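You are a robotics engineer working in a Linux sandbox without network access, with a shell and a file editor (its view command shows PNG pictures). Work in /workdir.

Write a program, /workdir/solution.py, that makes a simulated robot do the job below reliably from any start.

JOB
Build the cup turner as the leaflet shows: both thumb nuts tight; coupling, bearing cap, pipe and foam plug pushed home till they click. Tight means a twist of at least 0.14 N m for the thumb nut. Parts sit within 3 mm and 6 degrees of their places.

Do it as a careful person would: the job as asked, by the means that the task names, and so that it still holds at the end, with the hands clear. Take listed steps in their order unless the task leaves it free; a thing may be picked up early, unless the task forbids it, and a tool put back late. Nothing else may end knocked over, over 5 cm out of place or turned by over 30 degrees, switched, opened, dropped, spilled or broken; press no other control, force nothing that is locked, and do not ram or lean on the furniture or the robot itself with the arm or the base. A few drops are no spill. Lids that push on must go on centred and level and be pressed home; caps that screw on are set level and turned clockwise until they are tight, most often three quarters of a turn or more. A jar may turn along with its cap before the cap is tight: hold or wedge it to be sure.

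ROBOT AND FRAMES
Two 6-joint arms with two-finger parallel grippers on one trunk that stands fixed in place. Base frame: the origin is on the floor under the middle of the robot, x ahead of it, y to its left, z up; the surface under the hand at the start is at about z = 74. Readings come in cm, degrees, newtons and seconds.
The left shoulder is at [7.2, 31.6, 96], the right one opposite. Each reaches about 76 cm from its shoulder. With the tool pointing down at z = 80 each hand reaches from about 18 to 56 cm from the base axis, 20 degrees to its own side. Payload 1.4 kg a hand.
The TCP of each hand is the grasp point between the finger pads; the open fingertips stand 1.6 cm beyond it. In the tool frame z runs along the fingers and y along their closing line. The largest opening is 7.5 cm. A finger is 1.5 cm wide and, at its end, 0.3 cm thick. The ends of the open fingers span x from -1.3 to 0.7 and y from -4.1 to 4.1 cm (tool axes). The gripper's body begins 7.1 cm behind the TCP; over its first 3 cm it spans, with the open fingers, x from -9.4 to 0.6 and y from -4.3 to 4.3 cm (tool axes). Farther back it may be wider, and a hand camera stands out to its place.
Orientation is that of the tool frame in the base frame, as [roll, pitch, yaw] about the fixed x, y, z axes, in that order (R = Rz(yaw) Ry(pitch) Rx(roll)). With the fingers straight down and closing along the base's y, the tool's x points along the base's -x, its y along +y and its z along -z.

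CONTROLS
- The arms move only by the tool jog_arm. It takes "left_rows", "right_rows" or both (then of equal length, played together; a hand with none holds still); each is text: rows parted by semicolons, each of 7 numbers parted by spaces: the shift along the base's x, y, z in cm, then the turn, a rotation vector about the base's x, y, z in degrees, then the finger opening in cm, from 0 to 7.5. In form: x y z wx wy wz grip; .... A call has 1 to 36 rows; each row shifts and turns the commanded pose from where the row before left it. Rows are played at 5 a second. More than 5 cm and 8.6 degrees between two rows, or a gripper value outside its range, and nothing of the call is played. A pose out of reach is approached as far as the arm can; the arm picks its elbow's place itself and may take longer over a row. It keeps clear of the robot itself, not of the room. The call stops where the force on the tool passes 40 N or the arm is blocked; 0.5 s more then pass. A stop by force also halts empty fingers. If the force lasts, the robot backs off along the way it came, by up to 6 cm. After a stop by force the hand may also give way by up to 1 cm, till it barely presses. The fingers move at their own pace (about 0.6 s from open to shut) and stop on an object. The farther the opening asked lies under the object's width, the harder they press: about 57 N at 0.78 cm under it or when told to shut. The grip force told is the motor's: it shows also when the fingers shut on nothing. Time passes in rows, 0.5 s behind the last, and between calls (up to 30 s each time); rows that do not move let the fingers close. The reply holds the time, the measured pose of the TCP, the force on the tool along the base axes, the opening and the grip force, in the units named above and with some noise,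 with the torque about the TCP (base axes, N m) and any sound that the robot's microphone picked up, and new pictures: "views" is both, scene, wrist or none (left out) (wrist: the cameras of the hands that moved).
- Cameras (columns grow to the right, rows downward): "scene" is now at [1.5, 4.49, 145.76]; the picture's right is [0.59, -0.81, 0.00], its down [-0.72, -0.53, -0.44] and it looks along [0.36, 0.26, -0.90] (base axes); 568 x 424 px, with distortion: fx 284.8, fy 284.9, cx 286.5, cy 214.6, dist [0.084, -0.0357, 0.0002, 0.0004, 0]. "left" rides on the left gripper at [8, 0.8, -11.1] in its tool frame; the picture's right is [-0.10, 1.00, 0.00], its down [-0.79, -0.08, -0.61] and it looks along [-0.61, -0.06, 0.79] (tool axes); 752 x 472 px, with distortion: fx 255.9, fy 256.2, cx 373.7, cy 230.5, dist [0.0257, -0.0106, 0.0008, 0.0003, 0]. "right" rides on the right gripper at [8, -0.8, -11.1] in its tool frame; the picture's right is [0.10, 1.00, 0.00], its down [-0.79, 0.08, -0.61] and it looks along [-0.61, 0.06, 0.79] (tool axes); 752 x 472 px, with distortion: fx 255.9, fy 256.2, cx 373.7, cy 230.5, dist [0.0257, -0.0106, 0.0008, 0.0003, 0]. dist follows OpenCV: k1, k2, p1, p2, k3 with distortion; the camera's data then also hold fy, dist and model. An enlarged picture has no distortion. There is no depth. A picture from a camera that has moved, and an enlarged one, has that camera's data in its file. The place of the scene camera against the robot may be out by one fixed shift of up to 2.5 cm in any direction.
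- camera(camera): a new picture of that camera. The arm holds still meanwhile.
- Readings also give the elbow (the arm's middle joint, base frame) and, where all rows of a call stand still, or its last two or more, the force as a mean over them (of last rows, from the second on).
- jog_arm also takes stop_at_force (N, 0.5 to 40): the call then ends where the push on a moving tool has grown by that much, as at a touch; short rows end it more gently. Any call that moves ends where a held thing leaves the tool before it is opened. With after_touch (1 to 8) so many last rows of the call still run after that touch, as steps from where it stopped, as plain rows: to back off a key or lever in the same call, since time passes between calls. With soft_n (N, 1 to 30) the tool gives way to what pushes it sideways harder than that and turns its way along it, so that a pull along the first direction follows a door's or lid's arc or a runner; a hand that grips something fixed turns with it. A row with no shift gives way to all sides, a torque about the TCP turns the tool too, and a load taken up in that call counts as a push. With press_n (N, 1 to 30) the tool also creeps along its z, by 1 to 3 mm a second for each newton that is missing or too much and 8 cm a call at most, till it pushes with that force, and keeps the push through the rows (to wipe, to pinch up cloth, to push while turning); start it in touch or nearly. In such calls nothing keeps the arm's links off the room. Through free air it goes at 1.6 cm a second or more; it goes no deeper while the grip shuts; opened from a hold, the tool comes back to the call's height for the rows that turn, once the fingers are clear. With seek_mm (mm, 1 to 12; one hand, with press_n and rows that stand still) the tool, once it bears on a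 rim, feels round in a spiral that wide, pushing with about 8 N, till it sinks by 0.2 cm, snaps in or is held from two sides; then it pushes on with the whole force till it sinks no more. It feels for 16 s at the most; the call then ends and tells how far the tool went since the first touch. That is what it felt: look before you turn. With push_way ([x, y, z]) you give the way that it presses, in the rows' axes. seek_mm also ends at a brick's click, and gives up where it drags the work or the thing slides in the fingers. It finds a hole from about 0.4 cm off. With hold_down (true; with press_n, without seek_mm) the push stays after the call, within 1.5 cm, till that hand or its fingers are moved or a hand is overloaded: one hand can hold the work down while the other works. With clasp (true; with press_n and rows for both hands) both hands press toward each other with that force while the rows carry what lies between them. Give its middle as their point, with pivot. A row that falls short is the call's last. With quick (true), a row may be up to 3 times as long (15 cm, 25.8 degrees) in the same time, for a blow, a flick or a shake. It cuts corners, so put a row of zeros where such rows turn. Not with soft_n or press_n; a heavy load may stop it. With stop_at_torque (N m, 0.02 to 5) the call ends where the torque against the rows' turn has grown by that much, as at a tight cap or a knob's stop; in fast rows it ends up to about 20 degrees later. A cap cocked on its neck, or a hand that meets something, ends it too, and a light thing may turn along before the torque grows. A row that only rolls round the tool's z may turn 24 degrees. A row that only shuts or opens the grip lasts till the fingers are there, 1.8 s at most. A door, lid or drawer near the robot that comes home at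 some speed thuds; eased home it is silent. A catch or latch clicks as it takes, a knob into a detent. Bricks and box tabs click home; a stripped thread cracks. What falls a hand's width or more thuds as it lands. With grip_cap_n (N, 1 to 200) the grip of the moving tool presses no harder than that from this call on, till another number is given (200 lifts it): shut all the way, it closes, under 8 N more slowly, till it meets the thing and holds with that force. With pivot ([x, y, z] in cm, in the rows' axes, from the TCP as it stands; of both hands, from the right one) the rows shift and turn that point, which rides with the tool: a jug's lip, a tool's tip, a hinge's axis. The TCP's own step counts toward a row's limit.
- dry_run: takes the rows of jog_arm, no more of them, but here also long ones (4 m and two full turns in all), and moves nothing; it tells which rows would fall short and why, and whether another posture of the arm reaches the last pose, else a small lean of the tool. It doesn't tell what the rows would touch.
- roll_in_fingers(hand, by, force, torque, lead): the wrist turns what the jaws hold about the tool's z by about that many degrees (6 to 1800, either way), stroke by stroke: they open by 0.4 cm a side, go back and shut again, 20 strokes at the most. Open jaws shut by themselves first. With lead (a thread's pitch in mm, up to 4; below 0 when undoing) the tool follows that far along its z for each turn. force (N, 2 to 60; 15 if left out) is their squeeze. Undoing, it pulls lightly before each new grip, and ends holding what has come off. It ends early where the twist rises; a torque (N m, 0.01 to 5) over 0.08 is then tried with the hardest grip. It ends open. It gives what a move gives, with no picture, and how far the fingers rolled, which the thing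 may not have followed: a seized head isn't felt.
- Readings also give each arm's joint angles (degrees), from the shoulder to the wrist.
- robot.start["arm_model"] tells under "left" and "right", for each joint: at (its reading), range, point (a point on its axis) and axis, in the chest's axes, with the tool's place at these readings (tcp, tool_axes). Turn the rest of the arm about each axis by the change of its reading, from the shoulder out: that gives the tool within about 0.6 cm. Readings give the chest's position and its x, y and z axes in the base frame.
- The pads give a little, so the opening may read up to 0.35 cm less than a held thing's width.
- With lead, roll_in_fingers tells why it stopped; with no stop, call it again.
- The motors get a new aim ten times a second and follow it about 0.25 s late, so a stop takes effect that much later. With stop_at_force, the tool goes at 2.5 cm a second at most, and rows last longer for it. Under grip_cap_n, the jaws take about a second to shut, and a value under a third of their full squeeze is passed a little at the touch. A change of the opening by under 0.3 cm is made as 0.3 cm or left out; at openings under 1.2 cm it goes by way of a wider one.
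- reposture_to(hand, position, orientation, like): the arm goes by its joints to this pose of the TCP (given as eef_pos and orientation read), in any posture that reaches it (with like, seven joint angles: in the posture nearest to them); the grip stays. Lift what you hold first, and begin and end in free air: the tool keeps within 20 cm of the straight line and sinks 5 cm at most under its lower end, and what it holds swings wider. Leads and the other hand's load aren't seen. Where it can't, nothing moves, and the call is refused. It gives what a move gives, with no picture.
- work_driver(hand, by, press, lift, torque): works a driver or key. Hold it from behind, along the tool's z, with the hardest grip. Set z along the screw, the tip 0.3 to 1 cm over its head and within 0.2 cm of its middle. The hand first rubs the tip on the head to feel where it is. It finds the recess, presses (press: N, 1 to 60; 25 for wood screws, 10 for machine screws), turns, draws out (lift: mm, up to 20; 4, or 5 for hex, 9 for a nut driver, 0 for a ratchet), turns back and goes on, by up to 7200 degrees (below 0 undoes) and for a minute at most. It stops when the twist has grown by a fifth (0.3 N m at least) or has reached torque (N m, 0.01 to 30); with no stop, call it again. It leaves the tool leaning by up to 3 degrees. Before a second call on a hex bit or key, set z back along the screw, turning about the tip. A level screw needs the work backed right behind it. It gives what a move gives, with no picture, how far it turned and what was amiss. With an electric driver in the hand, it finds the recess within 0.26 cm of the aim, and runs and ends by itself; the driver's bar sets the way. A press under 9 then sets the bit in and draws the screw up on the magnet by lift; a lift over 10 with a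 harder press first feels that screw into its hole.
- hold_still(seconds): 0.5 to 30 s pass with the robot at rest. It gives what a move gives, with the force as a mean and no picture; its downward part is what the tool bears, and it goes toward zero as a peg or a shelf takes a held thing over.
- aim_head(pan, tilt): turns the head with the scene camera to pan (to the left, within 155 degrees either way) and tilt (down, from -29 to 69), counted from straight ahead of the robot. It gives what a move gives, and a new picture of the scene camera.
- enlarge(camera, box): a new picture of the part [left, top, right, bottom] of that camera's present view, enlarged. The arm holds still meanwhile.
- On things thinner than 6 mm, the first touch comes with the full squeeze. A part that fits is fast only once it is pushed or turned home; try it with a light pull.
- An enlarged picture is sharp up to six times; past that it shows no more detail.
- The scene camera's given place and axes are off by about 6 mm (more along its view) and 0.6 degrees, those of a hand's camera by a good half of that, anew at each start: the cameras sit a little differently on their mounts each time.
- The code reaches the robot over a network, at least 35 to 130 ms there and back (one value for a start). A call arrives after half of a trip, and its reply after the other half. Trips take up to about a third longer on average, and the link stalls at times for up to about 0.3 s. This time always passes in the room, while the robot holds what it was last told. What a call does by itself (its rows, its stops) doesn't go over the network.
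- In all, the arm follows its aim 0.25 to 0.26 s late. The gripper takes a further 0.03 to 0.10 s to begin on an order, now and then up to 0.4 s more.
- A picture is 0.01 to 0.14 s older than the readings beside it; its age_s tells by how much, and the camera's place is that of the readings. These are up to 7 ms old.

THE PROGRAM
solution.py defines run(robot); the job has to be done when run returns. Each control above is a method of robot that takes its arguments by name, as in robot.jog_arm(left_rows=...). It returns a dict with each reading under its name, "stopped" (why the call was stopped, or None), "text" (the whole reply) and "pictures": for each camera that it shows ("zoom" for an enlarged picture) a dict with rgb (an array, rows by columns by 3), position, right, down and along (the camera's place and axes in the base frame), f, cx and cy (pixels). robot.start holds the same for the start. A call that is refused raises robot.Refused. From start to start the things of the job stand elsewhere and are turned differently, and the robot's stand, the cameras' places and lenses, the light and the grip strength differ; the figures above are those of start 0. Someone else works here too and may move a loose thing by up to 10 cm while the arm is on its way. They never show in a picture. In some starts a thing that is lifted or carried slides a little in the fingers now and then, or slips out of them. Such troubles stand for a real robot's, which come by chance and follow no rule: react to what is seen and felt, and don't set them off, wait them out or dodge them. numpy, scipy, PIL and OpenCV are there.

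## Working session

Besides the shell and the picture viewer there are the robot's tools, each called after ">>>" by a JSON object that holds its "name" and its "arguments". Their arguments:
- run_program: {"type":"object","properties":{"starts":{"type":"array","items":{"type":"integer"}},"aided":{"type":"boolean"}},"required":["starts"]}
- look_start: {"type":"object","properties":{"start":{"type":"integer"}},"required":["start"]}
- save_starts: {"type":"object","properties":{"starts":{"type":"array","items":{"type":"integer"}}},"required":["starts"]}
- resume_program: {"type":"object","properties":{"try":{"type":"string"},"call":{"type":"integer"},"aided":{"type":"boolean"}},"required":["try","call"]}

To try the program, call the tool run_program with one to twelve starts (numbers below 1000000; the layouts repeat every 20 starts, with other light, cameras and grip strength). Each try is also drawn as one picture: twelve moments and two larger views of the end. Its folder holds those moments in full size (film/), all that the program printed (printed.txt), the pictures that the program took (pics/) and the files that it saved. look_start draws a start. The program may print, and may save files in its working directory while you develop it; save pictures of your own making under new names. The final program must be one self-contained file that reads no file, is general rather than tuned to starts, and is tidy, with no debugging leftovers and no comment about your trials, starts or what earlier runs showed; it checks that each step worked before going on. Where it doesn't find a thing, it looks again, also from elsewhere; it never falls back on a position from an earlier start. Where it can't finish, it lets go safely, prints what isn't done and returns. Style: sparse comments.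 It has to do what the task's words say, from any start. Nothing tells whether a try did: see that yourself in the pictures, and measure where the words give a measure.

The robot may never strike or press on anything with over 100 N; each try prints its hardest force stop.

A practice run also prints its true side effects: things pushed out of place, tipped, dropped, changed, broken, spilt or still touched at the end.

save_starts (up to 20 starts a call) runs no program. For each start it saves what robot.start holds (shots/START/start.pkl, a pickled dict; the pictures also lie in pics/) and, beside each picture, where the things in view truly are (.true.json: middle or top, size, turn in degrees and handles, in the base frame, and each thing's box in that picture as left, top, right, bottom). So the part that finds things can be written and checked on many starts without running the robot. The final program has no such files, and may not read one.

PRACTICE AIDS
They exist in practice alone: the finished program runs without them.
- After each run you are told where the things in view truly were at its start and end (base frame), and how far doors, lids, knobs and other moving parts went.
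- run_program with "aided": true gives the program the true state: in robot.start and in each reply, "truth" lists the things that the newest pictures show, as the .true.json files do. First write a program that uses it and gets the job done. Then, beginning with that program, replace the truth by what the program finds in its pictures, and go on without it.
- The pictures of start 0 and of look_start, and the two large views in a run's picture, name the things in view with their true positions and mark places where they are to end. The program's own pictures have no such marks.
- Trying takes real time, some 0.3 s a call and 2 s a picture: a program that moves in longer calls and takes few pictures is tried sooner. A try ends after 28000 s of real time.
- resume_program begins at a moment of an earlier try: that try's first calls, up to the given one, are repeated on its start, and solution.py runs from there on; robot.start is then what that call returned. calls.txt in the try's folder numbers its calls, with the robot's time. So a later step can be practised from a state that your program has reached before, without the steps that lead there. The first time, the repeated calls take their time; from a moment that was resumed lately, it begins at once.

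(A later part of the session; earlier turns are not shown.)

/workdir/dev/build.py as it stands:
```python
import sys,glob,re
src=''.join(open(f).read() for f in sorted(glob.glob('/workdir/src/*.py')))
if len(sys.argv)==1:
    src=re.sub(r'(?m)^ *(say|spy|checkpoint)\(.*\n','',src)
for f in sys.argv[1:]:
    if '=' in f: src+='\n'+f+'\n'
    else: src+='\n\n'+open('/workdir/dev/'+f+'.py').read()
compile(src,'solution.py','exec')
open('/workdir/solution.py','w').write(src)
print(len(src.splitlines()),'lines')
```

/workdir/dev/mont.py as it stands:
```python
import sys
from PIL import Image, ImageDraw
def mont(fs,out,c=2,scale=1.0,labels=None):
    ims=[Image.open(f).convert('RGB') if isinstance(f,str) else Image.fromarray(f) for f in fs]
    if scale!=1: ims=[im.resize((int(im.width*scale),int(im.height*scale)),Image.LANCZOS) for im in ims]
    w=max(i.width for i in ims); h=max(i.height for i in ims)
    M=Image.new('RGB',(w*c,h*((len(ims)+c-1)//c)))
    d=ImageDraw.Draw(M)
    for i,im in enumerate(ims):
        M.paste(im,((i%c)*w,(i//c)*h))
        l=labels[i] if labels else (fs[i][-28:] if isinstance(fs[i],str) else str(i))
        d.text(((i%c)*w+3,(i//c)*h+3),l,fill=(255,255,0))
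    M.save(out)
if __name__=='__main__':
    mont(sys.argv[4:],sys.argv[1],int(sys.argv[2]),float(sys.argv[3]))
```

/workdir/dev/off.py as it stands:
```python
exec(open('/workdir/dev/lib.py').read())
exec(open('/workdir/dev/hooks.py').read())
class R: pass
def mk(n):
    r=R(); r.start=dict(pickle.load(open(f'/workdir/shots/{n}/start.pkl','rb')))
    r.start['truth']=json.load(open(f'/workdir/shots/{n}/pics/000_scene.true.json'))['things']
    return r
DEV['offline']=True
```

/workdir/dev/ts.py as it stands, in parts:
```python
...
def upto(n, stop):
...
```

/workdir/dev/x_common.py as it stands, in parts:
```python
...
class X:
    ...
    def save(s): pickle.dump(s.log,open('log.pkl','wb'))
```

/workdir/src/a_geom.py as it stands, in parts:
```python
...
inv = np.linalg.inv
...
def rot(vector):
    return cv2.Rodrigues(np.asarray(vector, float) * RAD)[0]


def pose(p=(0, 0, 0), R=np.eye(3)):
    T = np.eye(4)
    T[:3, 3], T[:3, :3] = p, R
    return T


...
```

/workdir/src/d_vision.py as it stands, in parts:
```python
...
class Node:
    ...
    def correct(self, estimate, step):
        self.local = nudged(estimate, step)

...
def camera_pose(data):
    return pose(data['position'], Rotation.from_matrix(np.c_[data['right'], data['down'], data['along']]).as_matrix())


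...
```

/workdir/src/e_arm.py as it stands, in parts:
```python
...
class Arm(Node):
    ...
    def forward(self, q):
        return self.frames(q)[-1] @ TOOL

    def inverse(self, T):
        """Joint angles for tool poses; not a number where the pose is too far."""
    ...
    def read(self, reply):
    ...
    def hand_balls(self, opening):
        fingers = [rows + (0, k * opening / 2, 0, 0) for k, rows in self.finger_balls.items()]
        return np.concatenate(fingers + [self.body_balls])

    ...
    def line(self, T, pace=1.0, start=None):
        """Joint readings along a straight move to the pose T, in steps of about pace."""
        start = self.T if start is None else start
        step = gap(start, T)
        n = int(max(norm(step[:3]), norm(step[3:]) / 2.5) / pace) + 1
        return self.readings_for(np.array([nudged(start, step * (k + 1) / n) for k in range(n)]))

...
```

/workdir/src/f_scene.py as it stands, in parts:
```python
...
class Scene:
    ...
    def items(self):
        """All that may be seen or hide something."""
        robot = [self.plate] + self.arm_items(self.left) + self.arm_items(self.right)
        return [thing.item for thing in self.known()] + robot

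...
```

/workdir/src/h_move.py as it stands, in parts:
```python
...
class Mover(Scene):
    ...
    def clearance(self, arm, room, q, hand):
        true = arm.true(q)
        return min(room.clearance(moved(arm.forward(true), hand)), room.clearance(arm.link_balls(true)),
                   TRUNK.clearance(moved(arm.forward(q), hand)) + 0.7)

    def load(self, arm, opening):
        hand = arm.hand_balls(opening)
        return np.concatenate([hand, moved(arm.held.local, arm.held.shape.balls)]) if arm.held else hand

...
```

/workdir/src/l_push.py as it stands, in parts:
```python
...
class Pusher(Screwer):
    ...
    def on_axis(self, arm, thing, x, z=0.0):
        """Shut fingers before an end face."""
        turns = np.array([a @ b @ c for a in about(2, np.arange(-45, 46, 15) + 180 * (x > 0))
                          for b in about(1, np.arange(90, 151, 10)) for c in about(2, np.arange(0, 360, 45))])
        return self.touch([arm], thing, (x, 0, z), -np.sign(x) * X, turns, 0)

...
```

View /workdir/runs/062_start111/film.png

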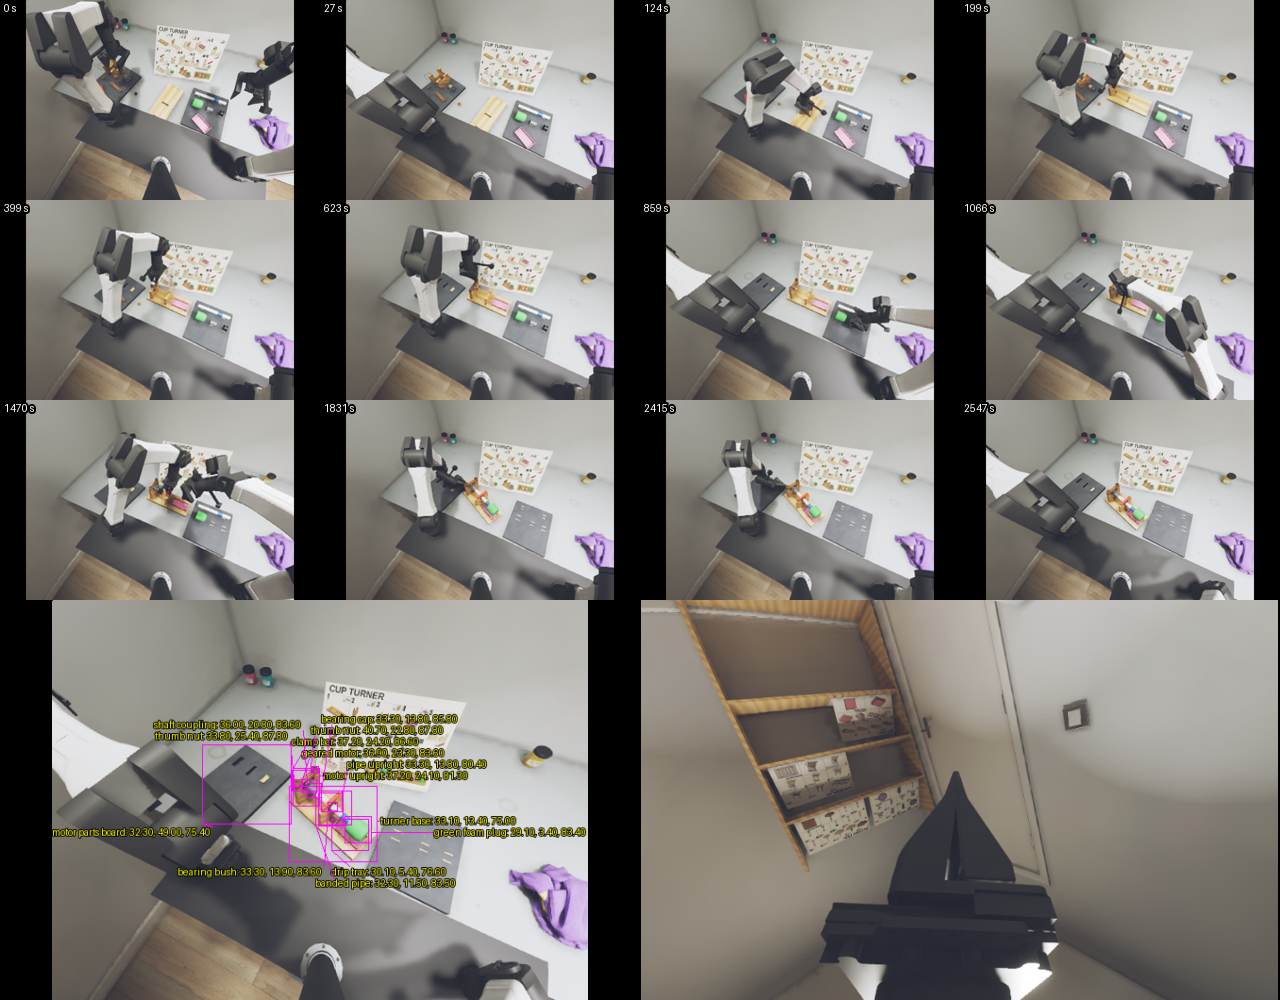

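```bash
cd /workdir && awk '$2>1480 && $2<2030 {printf "%s:%s:%s ", $1,int($2),substr($4,1,1)}' runs/062_start111/calls.txt; echo; cd runs/062_start111/pics; ls *_left.png *_right.png *_scene.png | sort | tail -42 | tr '\n' ' '; python /workdir/dev/mont.py /tmp/m.png 5 0.42 $(ls *_left.png *_right.png *_scene.png | sort | tail -35 | head -25)
```

```text
606:1480:j 607:1483:j 608:1485:j 609:1485:j 610:1487:j 611:1487:c 612:1496:j 613:1499:j 614:1499:c 615:1503:j 616:1504:j 617:1506:j 618:1507:j 619:1509:j 620:1511:j 621:1512:j 622:1514:j 623:1516:j 624:1517:j 625:1519:j 626:1521:j 627:1522:j 628:1524:j 629:1526:j 630:1527:j 631:1536:j 632:1542:j 633:1542:c 634:1544:j 635:1544:e 636:1546:j 637:1549:j 638:1551:j 639:1552:j 640:1554:j 641:1556:j 642:1558:j 643:1558:c 644:1561:j 645:1561:c 646:1562:e 647:1565:j 648:1568:j 649:1570:j 650:1573:j 651:1577:j 652:1582:j 653:1583:j 654:1583:c 655:1584:e 656:1587:j 657:1589:j 658:1592:j 659:1594:j 660:1599:j 661:1605:j 662:1605:c 663:1610:j 664:1612:j 665:1614:j 666:1615:j 667:1617:j 668:1619:j 669:1621:j 670:1623:j 671:1625:j 672:1627:j 673:1629:j 674:1631:j 675:1633:j 676:1635:j 677:1636:j 678:1637:j 679:1639:j 680:1639:c 681:1650:j 682:1651:j 683:1659:j 684:1659:c 685:1661:j 686:1661:e 687:1662:j 688:1665:j 689:1668:j 690:1670:j 691:1673:j 692:1675:j 693:1677:j 694:1678:j 695:1680:j 696:1682:j 697:1682:c 698:1685:j 699:1685:c 700:1686:e 701:1689:j 702:1693:j 703:1697:j 704:1698:j 705:1699:j 706:1701:j 707:1701:c 708:1713:j 709:1713:j 710:1721:j 711:1721:c 712:1724:j 713:1730:j 714:1730:c 715:1733:j 716:1735:j 717:1736:j 718:1738:j 719:1740:j 720:1741:j 721:1743:j 722:1744:j 723:1746:j 724:1747:j 725:1755:j 726:1760:j 727:1760:c 728:1761:e 729:1766:e 730:1772:j 731:1774:h 732:1779:j 733:1779:c 734:1787:e 735:1805:e 736:1830:j 737:1831:j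 738:1831:c 739:1839:j 740:1849:j 741:1851:j 742:1852:c 743:1862:j 744:1864:j 745:1865:j 746:1867:j 747:1869:j 748:1870:j 749:1872:j 750:1874:j 751:1875:j 752:1877:j 753:1878:j 754:1880:j 755:1882:j 756:1883:j 757:1885:j 758:1887:j 759:1888:j 760:1890:j 761:1898:j 762:1900:j 763:1906:j 764:1907:c 765:1913:e 766:1925:e 767:1947:j 768:1947:c 769:1956:j 770:1965:j 771:1966:j 772:1967:c 773:1981:j 774:1982:j 775:1984:j 776:1986:j 777:1987:j 778:1989:j 779:1990:j 780:1992:j 781:1994:j 782:1995:j 783:1997:j 784:1999:j 785:2000:j 786:2002:j 787:2004:j 788:2005:j 789:2007:j 790:2008:j 791:2018:j 792:2019:j 793:2026:j 794:2026:c 
594_left.png 615_left.png 621_right.png 629_right.png 634_right.png 637_left.png 654_left.png 656_left.png 658_right.png 670_left.png 673_left.png 692_right.png 703_right.png 705_right.png 714_right.png 722_left.png 741_right.png 745_left.png 758_left.png 760_left.png 768_left.png 773_right.png 776_left.png 789_left.png 795_left.png 801_left.png 805_right.png 827_left.png 832_left.png 836_right.png 858_left.png 863_left.png 867_right.png 889_left.png 894_left.png 898_right.png 917_left.png 921_left.png 925_right.png 949_left.png 953_left.png 957_right.png 
```

View /tmp/m.png

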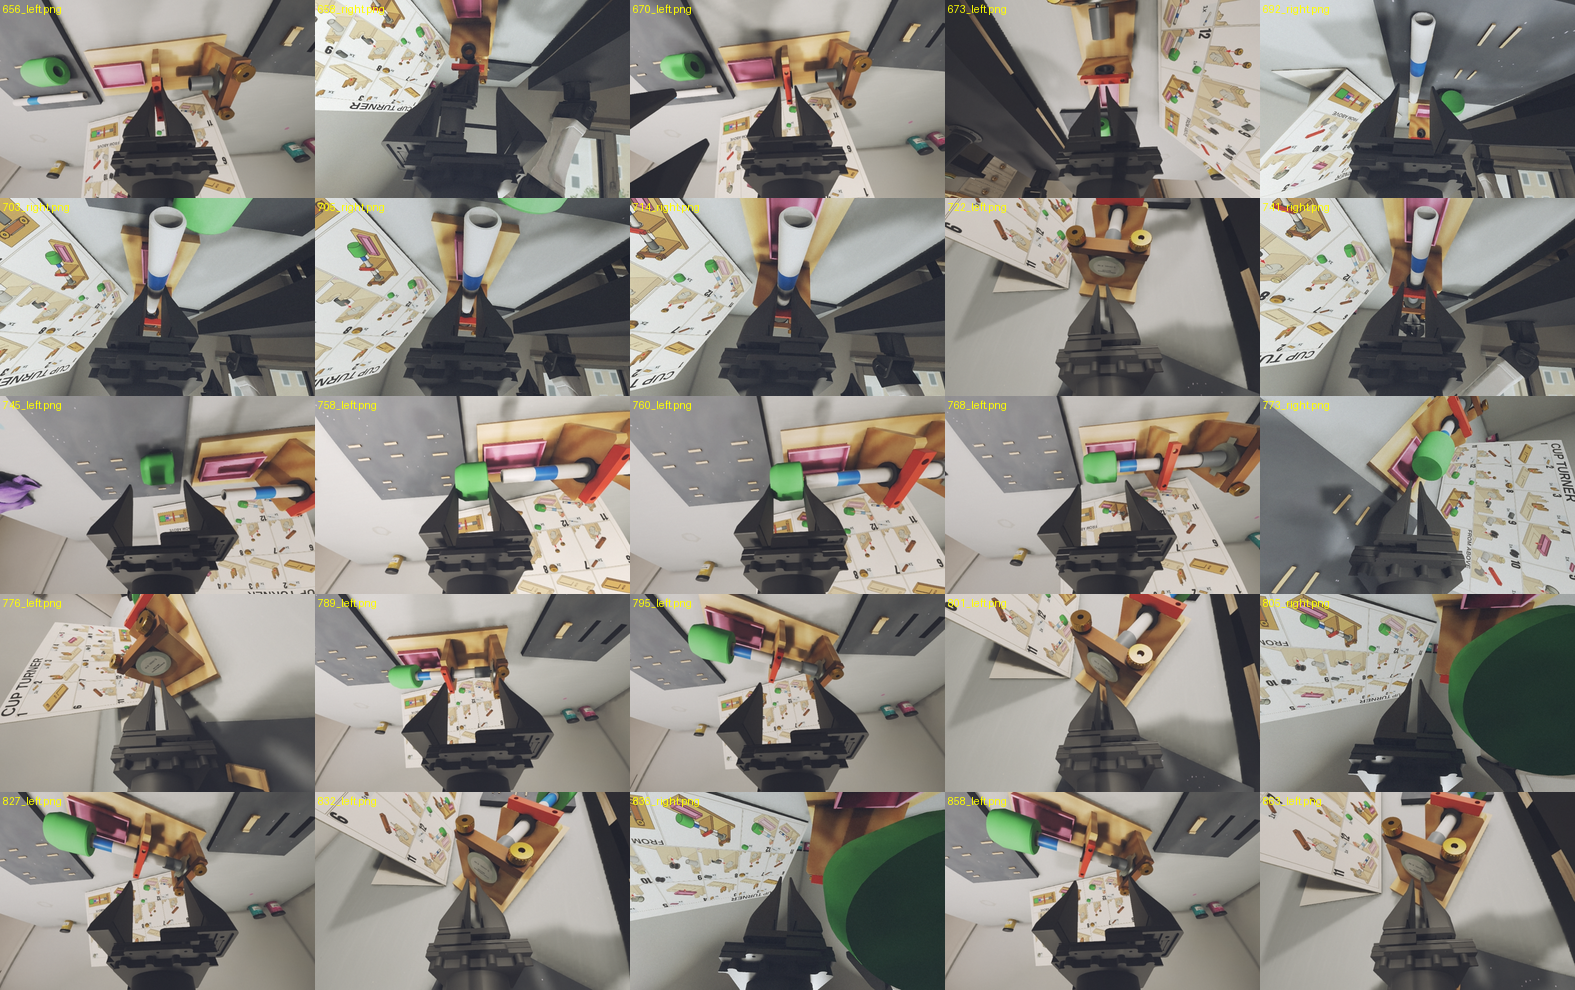

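```bash
cd /workdir && cat > solution.py <<'E'
def run(robot):
    print({k: v for k, v in robot.start.items() if k not in ('pictures', 'arm_model', 'truth', 'text')})
    print([(t['name'], t['centre'], t['yaw']) for t in robot.start.get('truth', []) if 'base' in t['name']])
    robot.camera(camera='scene'); robot.camera(camera='left')
E
cat runs/062_start111/pics/789_left.json
```

```text
{"position": [22.28, 20.35, 102.4], "right": [0.1182, 0.993, -0.0057], "down": [0.523, -0.0573, 0.8504], "along": [0.8441, -0.1034, -0.5261], "f": 255.9, "cx": 373.7, "cy": 230.5, "fy": 256.2, "dist": [0.0257, -0.0106, 0.0008, 0.0003, 0], "model": "radial", "age_s": 0.033}
```

>>> {"name": "resume_program", "arguments": {"try": "062_start111", "call": 730, "aided": true}}

```text
start 111: the program ran to its end; ended at 1773 s after 2 calls; force stops 1, the hardest at 42 N; side effects: none; picture: runs/064_start111/film.png
truly, at the start (base frame, cm): turner base middle [29.3, 9.8, 75.0], turned -11.0 degrees; motor upright middle [40.0, 55.4, 81.0], turned -103.0 degrees; pipe upright middle [38.4, 48.6, 80.0], turned -103.0 degrees; drip tray middle [24.5, -14.7, 76.7], turned 58.0 degrees; geared motor middle [36.6, 40.7, 79.0], turned 82.0 degrees; clamp bar middle [28.0, 46.0, 76.4], turned -20.0 degrees; bearing bush middle [35.0, -24.6, 77.6], turned -159.0 degrees; thumb nut middle [31.3, 58.1, 76.4], turned 86.0 degrees; thumb nut middle [29.0, 31.8, 74.6], turned 121.0 degrees; shaft coupling middle [35.3, -17.5, 77.1], turned 88.0 degrees; bearing cap middle [22.4, 53.1, 76.4], turned 58.0 degrees; banded pipe middle [43.3, -16.4, 76.8], turned -159.0 degrees; green foam plug middle [35.6, -9.4, 78.6], turned -92.0 degrees; motor parts board middle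 [32.3, 49.0, 75.4], turned -103.0 degrees; pipe parts board middle [33.8, -16.0, 75.0], turned -92.0 degrees; purple t-shirt middle [35.1, -54.0, 76.8], its own corners (two of the hem, then the upper outer ends) [[33.3, -60.3, 74.2], [42.0, -57.4, 74.2], [44.7, -54.4, 74.1], [26.9, -58.4, 74.1]], the middle of its top edge [37.2, -44.0, 74.2], 20% lying open
truly, at the end (base frame, cm): turner base middle [35.9, 17.2, 75.0], turned -118.0 degrees; motor upright middle [41.4, 27.3, 81.3], turned -118.0 degrees; pipe upright middle [36.2, 17.7, 80.4], turned -118.0 degrees; drip tray middle [31.9, 9.8, 76.6], turned 62.0 degrees; geared motor middle [41.0, 26.6, 83.6], turned 57.0 degrees; clamp bar middle [41.4, 27.4, 86.6], turned -119.0 degrees; bearing bush middle [36.2, 17.8, 83.6], turned -29.0 degrees; thumb nut middle [38.1, 29.1, 87.8], turned -111.0 degrees; thumb nut middle [44.7, 25.6, 87.8], turned 29.0 degrees; shaft coupling middle [39.8, 24.3, 83.6], turned -28.0 degrees; bearing cap middle [36.2, 17.8, 85.8], turned -118.0 degrees; banded pipe middle [35.0, 15.5, 83.5], turned 19.0 degrees; green foam plug middle [30.8, 7.8, 83.4], turned 150.0 degrees; motor parts board middle [32.3, 49.0, 75.4], turned -103.0 degrees; cup turner leaflet middle [63.0, 7.9, 87.3], turned -80.0 degrees; purple t-shirt middle [35.1, -54.0, 76.8], its own corners (two of the hem, then the upper outer ends) [[33.3, -60.3, 74.2], [42.0, -57.4, 74.2], [44.7, -54.4, 74.1], [26.9, -58.4, 74.1]], the middle of its top edge [37.2, -44.0, 74.2], 20% lying open
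{'stopped': 'stopped in row 21 (left hand): the force on the tool passed its limit at 42 N (the readings are from after the stop); the commanded pose is now the measured one', 't': 1772.6, 'left_eef_pos': [37.11, 29.78, 89.9], 'left_orientation': [-121.7, -54.2, -146.3], 'left_ft_force': [-0.5, 0.7, 1.4], 'left_moment': [-0.02, 0.05, 0.04], 'left_gripper_width': 1.05, 'left_grasp_force': 0.1, 'left_joint angles': [-28.4, 49.8, 0.0, 95.2, 83.3, 27.6, 6.7], 'left_elbow': [25.51, 40.49, 112.99], 'right_eef_pos': [6.54, -50.36, 103.28], 'right_orientation': [-179.8, 22.8, 92.1], 'right_ft_force': [-0.2, 0.8, -1.0], 'right_moment': [-0.02, -0.01, 0.0], 'right_gripper_width': 0.0, 'right_grasp_force': 39.5, 'right_joint angles': [-88.5, -24.8, 0.0, 112.1, 70.0, 89.9, -0.5], 'right_elbow': [5.81, -20.89, 120.0], "left joints allow a turn about the tool's z of": [120.0, -110.0], 'chest position': [0.0, -0.0, 96.0], 'chest axes': [[1.0, 0.0, 0.0], [0.0, 1.0, 0.0], [0.0, 0.0, 1.0]], 'head pan, tilt': [24.1, 61.3], 'stops so far': '1, the hardest at 42 N', 'stopped in row 21 (left hand)': 'the force on the tool passed its limit at 42 N (the readings are from after the stop); the commanded pose is now the measured one'}
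[('turner base', [35.9, 17.2, 75.0], -118.0)]
```

```bash
cd /workdir && cat dev/mock.py; sed -n 24,140p src/e_arm.py; sed -n 170,199p src/e_arm.py
```

```text
# offline smoke test of the whole logic with ideal arms and eyes: python dev/mock.py layout first_step [score]
exec(open('/workdir/dev/ts.py').read())
M = dict(width={}, caps=0, score=float(sys.argv[3]) if len(sys.argv) > 3 else 0.6)
_give = Arm.give
def jog(self, plans, **o):
    for arm, aims in plans.items():
        assert np.isfinite(np.array(aims, float)).all()
        arm.rows(arm.aim, aims[-1], 1); arm.aim = aims[-1]; arm.q = aims[-1] - M.pop('lead' + arm.side, 0); arm.correct(arm.errors, 0)
        arm.opening = max(arm.order, M['width'].get(arm, 0)); arm.force = 0 * Z; arm.moment = np.array([0, 0, 0.3])
Mover.jog = jog
_feed = Handler.feed
Handler.feed = lambda self, arm, T, force: _feed(self, arm, T, 0 * force)
_bear = Pusher.bear
def bear(self, loads):
    if loads[0][1] > 10 and not (self.done[-1] == 'bush' and M['caps'] == 0): self.sounds += 'snap'
    return _bear(self, [(p._replace(T=p.arm.T), 0) for p, f in loads])
Pusher.bear = bear
_cap = Pusher.press_cap
def press_cap(self, cap):
    if not M['caps']: cap.local[2, 3] -= 0.13
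    _cap(self, cap); M['caps'] += 1
Pusher.press_cap = press_cap
_take = Handler.take
def take(self, arm, thing, grip):
    M['width'][arm] = grip.width - 0.1; return _take(self, arm, thing, grip)
Handler.take = take
_touch = Pusher.touch
def touch(self, arms, *a):
    for arm in arms: M['width'][arm] = 0
    return _touch(self, arms, *a)
Pusher.touch = touch
_screw = Screwer.screw
def screw(self, arm, nut):
    M['width'] = {a: 2.1 for a in self.arms}; _screw(self, arm, nut)
Screwer.screw = screw
_sq = Pusher.squeeze_home
def sq(self, c): _sq(self, c); self.sounds += 'snap'
Pusher.squeeze_home = sq
Scene.picture = lambda self, camera, *a: self.lenses[camera]
Scene.aim_head = lambda self, p: self.lenses['scene']
Scene.match = lambda self, pic: {t: (M['score'] if isinstance(t.parent, Arm) else 0.6, 50) for t in self.known()}
Scene.register = _register
Scene.call = lambda self, name, **k: {}
Finder.confirm = lambda self, t: t.known
def checkpoint(s, label): say('STEP', label)
_say = say
def say(*a):
    if not a[0].startswith((' ', 'press', 'stroke', 'tighten', 'back', 'try', 'hold')) or 'V' in os.environ: _say(*a)
n, first = int(sys.argv[1]), sys.argv[2]
s = upto(n, first); s.done = list(itertools.takewhile(first.__ne__, SEATS))
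for a in s.arms: a.aim = a.q
s.build(); s.retire()
    faces = [rings[0][::-1], rings[-1]]
    faces += [np.array([p[i - 1], p[i], q[i], q[i - 1]]) for p, q in zip(rings, rings[1:]) for i in range(4)]
    return Mesh([(face * (1, sign, 1))[::sign] for face in faces])


class Arm(Node):
    """The true pose of a TCP. Its unknowns are the joints' offsets, their sag, and their slack of the moment."""

    def __init__(self, robot, side, belief):
        super().__init__()
        self.robot, self.side, self.belief = robot, side, belief
        self.sign = s = -1 if side == 'left' else 1
        self.shoulder = np.array([6, -30 * s, 96])
        self.joints = [(self.shoulder, 2, s, 0), ((2, 0, 0), 1, 1, 0), ((0, 0, 26.4), 1, 1, 0),
                       ((-6, 0, 24.5), 1, 1, 0), ((0, 0, 7.4), 0, s, 90), ((0, 0, 0), 2, s, 0)]
        self.errors = np.r_[np.zeros(6), 0.5, 0.5, 0.3, np.zeros(6)]
        self.q = self.held = self.exit = None
        self.order = self.width = self.hold = WIDEST
        belief.reset(self, np.r_[1.6, 1.6, 1.6, 2.5, 2.5, 3.2, 0.6, 0.6, 0.6, SLACK])
        self.read(robot.start)
        self.aim = self.q
        mount = camera_pose({'position': (8, -0.8 * s, -11.1), 'right': (0.098 * s, 0.995, 0),
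                             'down': (-0.786, 0.0775 * s, -0.613), 'along': (-0.61, 0.06 * s, 0.79)})
        self.camera = Node(self, mount)
        belief.reset(self.camera, spread(0.32, 0.3))
        self.fingers = {k: finger(k) for k in (1, -1)}
        self.finger_balls = {k: balls(mesh.surface(1.3), 0.0) for k, mesh in self.fingers.items()}
        for rows in self.finger_balls.values():
            rows[:, 3] = np.clip(-0.06 * rows[:, 2], 0, None)
            rows[rows[:, 2] > 1.2, 2] = TIP
        self.body_blocks = [block((-9.5, 0.9), (-4.7, 4.7), (-9.3, -6.3)), rod(3.2, -21, -9, pose((-4.4, 0, 0))),
                            block((-2, 8), (-1.2, 1.2), (-15.5, -11.5))]
        self.body_blocks += carried([block((-1.6, 1.6), (-1.6, 1.6), (-3, 0))], mount)
        self.body = Mesh(box((-9.5, 0.9), (-4.9, 4.9), (-9.3, -6.35)), box((-7.4, -1.4), (-3, 3), (-21, -9)))
        self.body_balls = np.concatenate([
            balls(Mesh(box((-9.2, 0.6), (-4.4, 4.4), (-9, -6.6))).surface(2.6), 0.8),
            balls([(-4.4, 0, z) for z in (-11, -14, -17)], 4.2), balls(apply(mount, [(0, 0, -1.3)]), 2.9),
            balls([(x, 0, -13.5) for x in (1, 3.5, 6)], 1.8)])
        # Links as (joint, from, to, radius)
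        self.links = [(1, (0, 0, 8), (0, 0, 26.4), 5.5), (2, (-4, 0, 0), (-6, 0, 24.5), 4.8),
                      (3, (0, 0, 0), (0, 0, 7.4), 4.5), (3, (0, 0, 7.4), (-6.5, 0, 7.4), 4.2)]

    def frames(self, q):
        T, out = SAME, []
        for k, (offset, axis, sign, zero) in enumerate(self.joints):
            T = T @ shifted(about(axis, sign * (q[..., k] - zero)), offset)
            out.append(T)
        return out

    def forward(self, q):
        return self.frames(q)[-1] @ TOOL

    def inverse(self, T):
        """Joint angles for tool poses; not a number where the pose is too far."""
        wrist = T @ inv(TOOL)
        x, y, z = np.moveaxis(wrist[..., :3, 3] - self.shoulder, -1, 0)
        swing = np.arctan2(y, x) / RAD
        M = about(2, -swing) @ wrist
        pitch = np.arctan2(M[..., 0, 2], M[..., 2, 2]) % (2 * np.pi)
        u, v, forearm = np.hypot(x, y) - 2 - 7.4 * np.sin(pitch), z - 7.4 * np.cos(pitch), np.hypot(6, 24.5)
        cosine = (u * u + v * v - 26.4 ** 2 - forearm ** 2) / (2 * 26.4 * forearm)
        bend = np.arccos(np.where(np.abs(cosine) < 1, cosine, np.nan))
        upper = (np.arctan2(u, v) - np.arctan2(forearm * np.sin(bend), 26.4 + forearm * np.cos(bend))) / RAD
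        elbow = (bend + np.arctan2(6, 24.5)) / RAD
        return np.stack([self.sign * swing, upper, elbow, pitch / RAD - upper - elbow,
                         90 - self.sign * np.arcsin(np.clip(M[..., 1, 2], -1, 1)) / RAD,
                         self.sign * np.arctan2(M[..., 1, 0], M[..., 1, 1]) / RAD], -1)

    def error_slopes(self, q):
        """How the unknowns add to the joint readings; sag goes with each joint's lever."""
        levers = np.sin(np.cumsum(q[..., 1:4], -1) * RAD) * (1.0, 0.9, 0.7)
        S = np.tile(np.c_[np.eye(6), np.zeros((6, 3)), np.eye(6)], q.shape[:-1] + (1, 1))
        S[..., [1, 2, 3], [6, 7, 8]] = np.cumsum(levers[..., ::-1], -1)[..., ::-1] - (1.5, 0.9, 0.1)
        return S

    def true(self, q):
        return q + self.error_slopes(q) @ self.errors

    def readings_for(self, T):
        true = self.inverse(T)
        return true - self.error_slopes(true - self.errors[:6]) @ self.errors

    def ease(self, T):
        """How far the joints stay from their limits, and the elbow from being straight."""
        q = self.readings_for(T)
        return np.nan_to_num(np.minimum(np.minimum(q - LOW, HIGH - q).min(-1), q[..., 2] - 26), nan=-99)

    def play(self, lost=False):
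        return np.r_[np.full(6, 1.2 * lost), np.zeros(3), 2 * SLACK]

    def estimate(self):
        return self.errors

    def correct(self, estimate, step):
        self.errors = estimate + step
        self.local = self.forward(self.true(self.q))

    def twists(self):
        columns = []
        for T, (_, axis, sign, _) in zip(self.frames(self.true(self.q)), self.joints):
            columns.append(np.r_[np.cross(T[:3, 3], T[:3, axis]) * RAD, T[:3, axis]] * sign)
        return np.array(columns).T @ self.error_slopes(self.q)

    def read(self, reply):
        R = Rotation.from_euler('xyz', reply[self.side + '_orientation'], degrees=True).as_matrix()
        q = self.inverse(pose(reply[self.side + '_eef_pos'], R))
        if np.isnan(q).any():
            q = np.delete(reply[self.side + '_joint angles'], 2)
        keep = 1 if self.q is None else np.exp(-norm(q - self.q) / 25)
        self.belief.fade(self.slot[9:], keep, SLACK)
        self.q, self.opening = q, reply[self.side + '_gripper_width']
        self.force, self.moment = np.array(reply[self.side + '_ft_force']), np.array(reply[self.side + '_moment'])
        self.correct(self.errors * np.r_[np.ones(9), np.full(6, keep)], 0)

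    def finger_items(self):
        return [Item(mesh, self, pose((0, k * self.opening / 2, 0))) for k, mesh in self.fingers.items()]

    def line(self, T, pace=1.0, start=None):
        """Joint readings along a straight move to the pose T, in steps of about pace."""
        start = self.T if start is None else start
        step = gap(start, T)
        n = int(max(norm(step[:3]), norm(step[3:]) / 2.5) / pace) + 1
        return self.readings_for(np.array([nudged(start, step * (k + 1) / n) for k in range(n)]))

    def aims(self, path):
        """Commands for a path of joint readings, each joint led by its friction."""
        last, way, out = self.q, np.zeros(6), []
        for q in path:
            moves = np.abs(q - last) > 0.15
            way = np.where(moves, np.sign(q - last), way)
            last = np.where(moves, q, last)
            out.append(q + way * FRICTION)
        return out

    def give(self, q, point, force):
        """How far the aims have to lie beyond the joints for a push with that force at that point."""
        torques = [sign * (T[..., :3, axis] * np.cross(point - T[..., :3, 3], force)).sum(-1) / 100
                   for T, (_, axis, sign, _) in zip(self.frames(q), self.joints)]
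        return np.stack(torques, -1) / STIFFNESS

    def strides(self, start, aim, length):
        step = gap(self.forward(start), self.forward(aim)) / length
        return int(max(norm(step[:3]) / 4.6, norm(step[3:]) / 8)) + 1

    def rows(self, start, aim, count):
        poses = self.forward(np.linspace(start, aim, count + 1))
        return [' '.join(f'{v:.4f}' for v in (*gap(a, b), min(self.order, WIDEST))) for a, b in zip(poses, poses[1:])]
```

```bash
cd /workdir && cat dev/ts.py; python dev/build.py hooks t8 MAXT=7 MAXS=3600
```

```text
# offline scenes from the truth
exec(open('/workdir/dev/off.py').read())
def truth_scene(n, cls=None):
    d = [p for p in sorted(glob.glob(f'/workdir/runs/03[5-7]_start{n}')) if os.path.exists(p + '/survey.pkl')][-1]
    r = R(); r.start = pickle.load(open(d + '/start.pkl', 'rb'))
    s = (cls or Builder)(r); from_truth(s)
    tr = {}
    for t in r.start['truth']: tr.setdefault(t['name'], []).append(t)
    s.things['first board'].kit, s.things['second board'].kit = (KITS[0], SAME), (KITS[1], SAME)
    sg = np.array((0.2, 0.2, 0.05, 0.5, 0.5, 1.5))
    t = tr['bearing cap'][0]
    s.put(s.things['bearing cap'], s.table, pose(t['centre'], rot(t['yaw'] * Z) @ rot((t['tilt'] if t['tilt'] < 170 else 0) * Y)), sg)
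    for n_, m, k in (('first nut', 'thumb nut', 0), ('second nut', 'thumb nut', 1)):
        t = tr[m][k]; s.put(s.things[n_], s.table, pose(t['centre'], rot(t['yaw'] * Z) @ rot(t['tilt'] * Y)), sg)
    s.put(s.things['leaflet'], s.table, pose((s.front() + 35, s.things['base'].T[1, 3], 74), rot(-90 * Z)), sg)
    for t in s.things.values():
        if t.name in SEATS:
            sup = s.under(t, t.T[:3, 3], 0)[0]; s.put(t, sup, t.T, sg)
            if 'nut' in t.name and sup is s.table:
                B = s.things['first board']; d = Solids(carried(B.shape.blocks, B.T)).clearance(moved(t.T, t.shape.balls))
                if d < 0: s.put(t, sup, shifted(t.T, d * Y), sg)
    for a in s.arms:
        a.q = np.array([-88.0, -25, 112, 70, 90, 0]); a.correct(a.errors, 0)
    return s
def plan_view(s, label='', extra=()):
    k = 5; im = np.full((70 * k, 130 * k, 3), 255, np.uint8)
    px = lambda p: np.c_[(90 - p[:, 1]) * k, (80 - p[:, 0]) * k].round().astype(np.int32)
    for x in range(10, 80, 10): cv2.line(im, (0, (80 - x) * k), (999, (80 - x) * k), (225,) * 3); cv2.putText(im, str(x), (0, (80 - x) * k), 0, 0.35, (0, 0, 0))
    for y in range(-40, 91, 10): cv2.line(im, ((90 - y) * k, 0), ((90 - y) * k, 999), (225,) * 3); cv2.putText(im, str(y), ((90 - y) * k, 10), 0, 0.35, (0, 0, 0))
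    for t in s.known():
        h = cv2.convexHull(px(t.corners())); cv2.polylines(im, [h], True, (0, 0, 160) if t.name == 'base' else (60, 60, 60), 1)
        cv2.putText(im, nm(t), tuple(px(t.middle()[None])[0].tolist()), 0, 0.35, (200, 0, 0))
    b = s.things['base']; cv2.circle(im, tuple(px(apply(b.T, [(-11.5, 0, 0)]))[0].tolist()), 4, (0, 0, 200), -1)
    for P in extra: cv2.polylines(im, [px(P)], True, (0, 160, 0), 1)
    cv2.putText(im, label, (30, 30), 0, 0.7, (0, 0, 0), 2)
    return im
def upto(n, stop):
    s = truth_scene(n); b = s.base
    for k in range(3):
        m = s.base_move()
        if not m: break
        b.local = inv(s.table.T) @ m[2]
    for name in SEATS:
        if name == stop: break
        th = s.things[name]; s.put(th, s.things[SEATS[name].host], s.seat(th)[0], np.zeros(6)); th.fitted = True
    return s
3049 lines
```

```bash
cd /workdir && cat > /tmp/r.py <<'E'
exec(open('/workdir/dev/ts.py').read())
import json
s = upto(11, 'none')
s.base.local = inv(s.table.T) @ pose((35.3, 15.3, 74), rot(-90.5 * Z))
a = s.left
C = camera_pose(json.load(open('/workdir/runs/062_start111/pics/789_left.json')))
q0 = a.inverse(C @ inv(a.camera.local)); print('q0', q0.round(1), a.forward(q0)[:3, 3].round(1))
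print('hit q', [-28.4, 49.8, 95.2, 83.3, 27.6, 6.7])
class Stop(Exception): pass
def follow(self, arm, path):
    room = self.room(arm)
    c1 = [self.clearance(arm, room, q, arm.hand_balls(1)) for q in path]
    c7 = [self.clearance(arm, room, q, arm.hand_balls(7.5)) for q in path]
    print(len(path), 'goal', arm.forward(path[-1])[:3, 3].round(1), path[-1].round(0), 'end c', round(c1[-1], 2), round(c7[-1], 2), 'min', round(min(c1), 2), round(min(c7), 2), 'at', np.argmin(c1), arm.forward(path[np.argmin(c1)])[:3, 3].round(1))
    raise Stop
Mover.follow = follow
for k in range(4):
    a.q = q0; a.aim = q0; a.opening = 7.5; a.correct(a.errors, 0)
    try: s.on_axis(a, s.things['motor'], -1.7)
    except Stop: pass
E
export OMP_NUM_THREADS=1 OPENBLAS_NUM_THREADS=1; python /tmp/r.py 2>&1 | tail -12; grep -n "class Solids" -A32 src/*.py | cut -d- -f3-
```

```text
q0 [ 21.7  -3.4 115.   48.4  94.9  19.7] [33.6 18.9 94.8]
hit q [-28.4, 49.8, 95.2, 83.3, 27.6, 6.7]
[0 0s] touch left 4.67 [ 0.24 -0.91 -0.34] [ 0.75 -0.06  0.66]
21 goal [34.8 32.2 83.7] [-39.  49. 117.  64.  31.  82.] end c 0.51 -0.62 min 0.51 -0.62 at 19 [34.8 32.2 83.7]
[0 0s] touch left 4.67 [ 0.24 -0.91 -0.34] [ 0.75 -0.06  0.66]
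22 goal [34.8 32.2 83.7] [-39.  49. 117.  64.  31.  82.] end c 0.51 -0.62 min 0.51 -0.62 at 20 [34.8 32.2 83.7]
[0 0s] touch left 4.67 [ 0.24 -0.91 -0.34] [ 0.75 -0.06  0.66]
22 goal [34.8 32.2 83.7] [-39.  49. 117.  64.  31.  82.] end c 0.51 -0.62 min 0.51 -0.62 at 20 [34.8 32.2 83.7]
[0 0s] touch left 4.67 [ 0.24 -0.91 -0.34] [ 0.75 -0.06  0.66]
22 goal [34.8 32.2 83.7] [-39.  49. 117.  64.  31.  82.] end c 0.51 -0.62 min 0.51 -0.62 at 20 [34.8 32.2 83.7]
src/b_mesh.py:134:class Solids:
    """Boxes and cylinders to keep clear of."""

    def __init__(self, blocks):
        self.back = inv(np.array([b.T for b in blocks]))
        self.half = np.array([b.half for b in blocks])
        self.round = np.array([b.round for b in blocks])

    def distances(self, points, which=slice(None)):
        back, half = self.back[which], self.half[which][:, None]
        local = np.abs(points @ back[:, :3, :3].transpose(0, 2, 1) + back[:, None, :3, 3])
        rods = self.round[which]
        local[rods, :, 0] = np.hypot(local[rods, :, 0], local[rods, :, 1])
        local[rods, :, 1] = 0
        out = local - half
        return norm(np.maximum(out, 0), axis=2) + np.minimum(out.max(2), 0)

    def clearance(self, balls, enough=3.0):
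        """Least distance to the balls, given as rows of centre and radius."""
        centres, radii = balls[:, :3], balls[:, 3]
        middle = centres.mean(0)
        near = self.distances(middle[None])[:, 0] < (norm(centres - middle, axis=1) + radii).max() + enough
        return min(enough, (self.distances(centres, near) - radii).min()) if near.any() else enough


def balls(points, radius):
    return np.c_[points, np.full(len(points), radius)]


def moved(T, rows):
    return np.c_[apply(T, rows[:, :3]), rows[:, 3]]
```

```bash
cd /workdir && python - <<'E'
from PIL import Image, ImageDraw
import glob
fs=sorted(glob.glob('runs/062_start101/film/*.png'))
W=Image.new('RGB',(4*400,3*300))
for k,f in enumerate(fs):
    im=Image.open(f).convert('RGB'); w,h=im.size
    im=im.crop((int(w*0.1),int(h*0.1),int(w*0.75),int(h*0.75))).resize((400,300)); ImageDraw.Draw(im).text((3,3),f.split('/')[-1],fill=(255,255,0))
    W.paste(im,(k%4*400,k//4*300))
W.save('/tmp/m.png')
E
grep -c hold_still runs/062_start*/calls.txt; grep hold_still runs/062_start101/calls.txt
```

```text
runs/062_start100/calls.txt:1
runs/062_start101/calls.txt:4
runs/062_start102/calls.txt:0
runs/062_start103/calls.txt:0
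runs/062_start104/calls.txt:12
runs/062_start105/calls.txt:1
runs/062_start106/calls.txt:1
runs/062_start107/calls.txt:1
runs/062_start108/calls.txt:0
runs/062_start109/calls.txt:0
runs/062_start110/calls.txt:1
runs/062_start111/calls.txt:7
305 684.6 s hold_still
409 977.4 s hold_still
593 1480.0 s hold_still
728 1787.2 s hold_still
```

View /tmp/m.png

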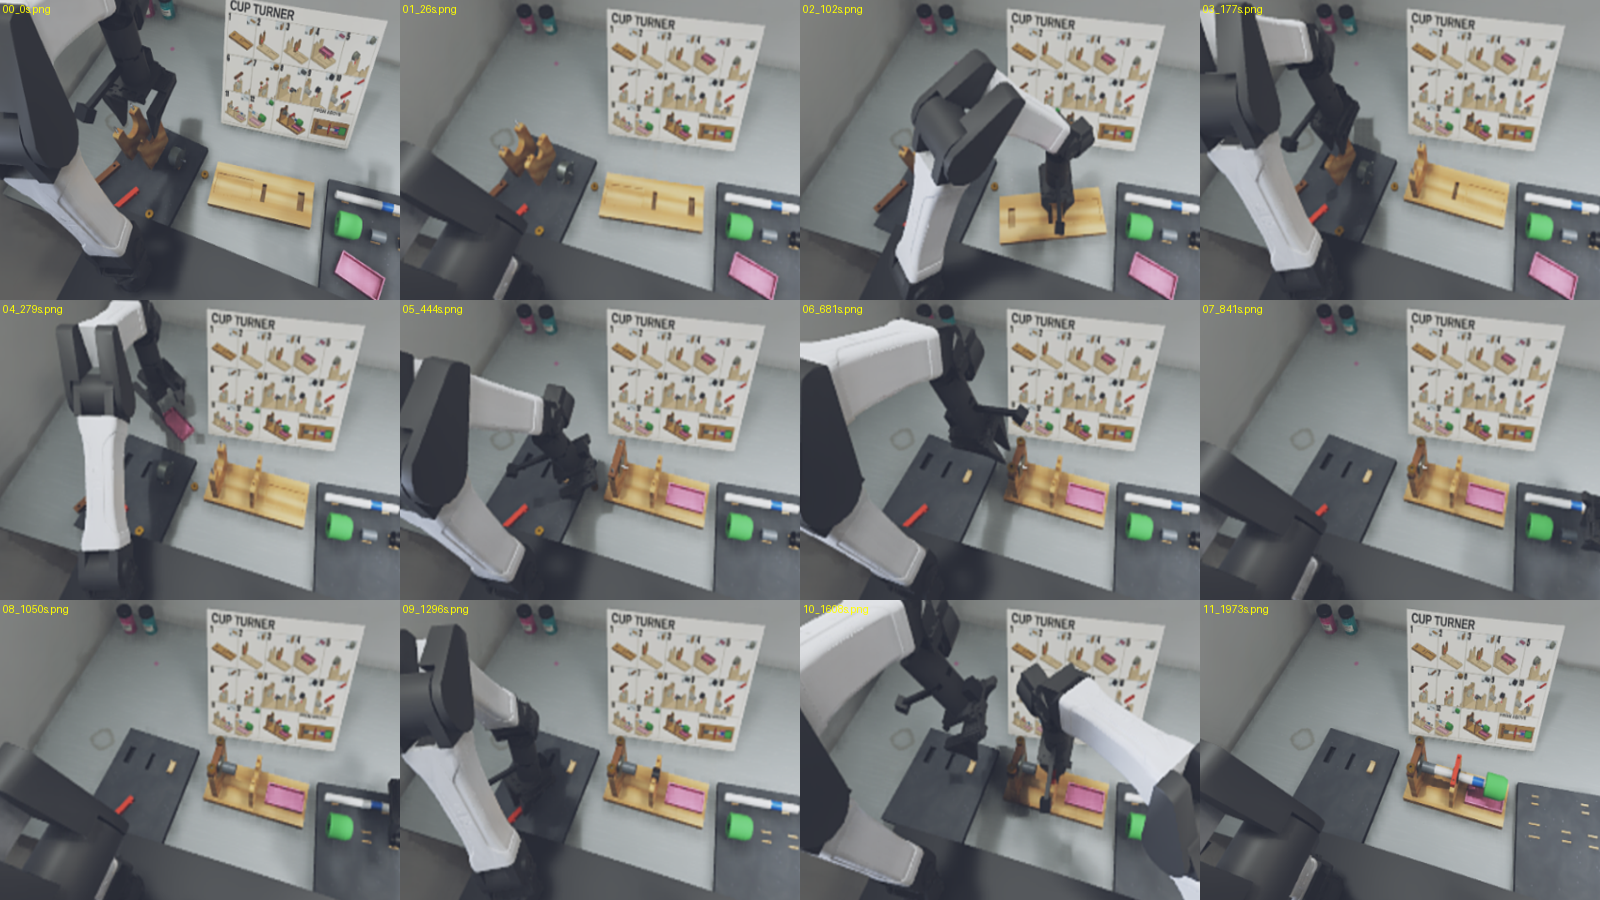

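```bash
cd /workdir && python - <<'E'
from PIL import Image, ImageDraw
import glob
fs=sorted(glob.glob('runs/062_start101/film/*.png'))
W=Image.new('RGB',(4*400,2*400))
for k,f in enumerate([fs[i] for i in (1,3,4,5,6,7,9,11)]):
    im=Image.open(f).convert('RGB'); w,h=im.size
    im=im.crop((int(w*0.18),int(h*0.32),int(w*0.48),int(h*0.72))).resize((400,400),Image.BICUBIC); d=ImageDraw.Draw(im); d.text((3,3),f.split('/')[-1],fill=(255,255,0))
    for g in range(0,400,50): d.line((g,0,g,400),fill=(0,255,0)); d.line((0,g,400,g),fill=(0,255,0))
    W.paste(im,(k%4*400,k//4*400))
W.save('/tmp/m.png')
E
awk '$2>95 && $2<330 {printf "%s:%s:%s ", $1,int($2),substr($4,1,1)}' runs/062_start101/calls.txt
```

```text
45:95:j 46:95:c 47:97:j 48:97:e 49:99:j 50:102:j 51:104:j 52:107:j 53:108:j 54:113:j 55:115:j 56:116:j 57:118:j 58:119:j 59:120:c 60:128:j 61:128:c 62:130:j 63:130:e 64:132:j 65:135:j 66:136:j 67:137:j 68:139:j 69:145:j 70:145:c 71:148:j 72:148:c 73:149:e 74:152:j 75:155:j 76:158:j 77:160:j 78:164:j 79:167:j 80:168:j 81:169:j 82:171:j 83:171:c 84:177:j 85:177:c 86:179:j 87:179:e 88:181:j 89:184:j 90:185:j 91:186:j 92:188:j 93:194:j 94:194:c 95:197:j 96:197:e 97:200:j 98:203:j 99:206:j 100:208:j 101:212:j 102:215:j 103:216:j 104:217:j 105:219:j 106:219:c 107:226:j 108:226:c 109:227:e 110:233:j 111:233:c 112:235:j 113:235:e 114:237:j 115:239:j 116:242:j 117:244:j 118:247:j 119:249:j 120:250:j 121:252:j 122:262:j 123:263:j 124:263:c 125:266:j 126:269:j 127:270:j 128:271:j 129:273:j 130:273:c 131:279:j 132:279:c 133:281:j 134:281:e 135:282:j 136:285:j 137:288:j 138:290:j 139:293:j 140:295:j 141:296:j 142:298:j 143:306:j 144:306:c 145:308:j 146:309:e 147:312:j 148:314:j 149:317:j 150:320:j 151:322:j 152:324:j 153:325:j 154:327:j 155:327:c 
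```

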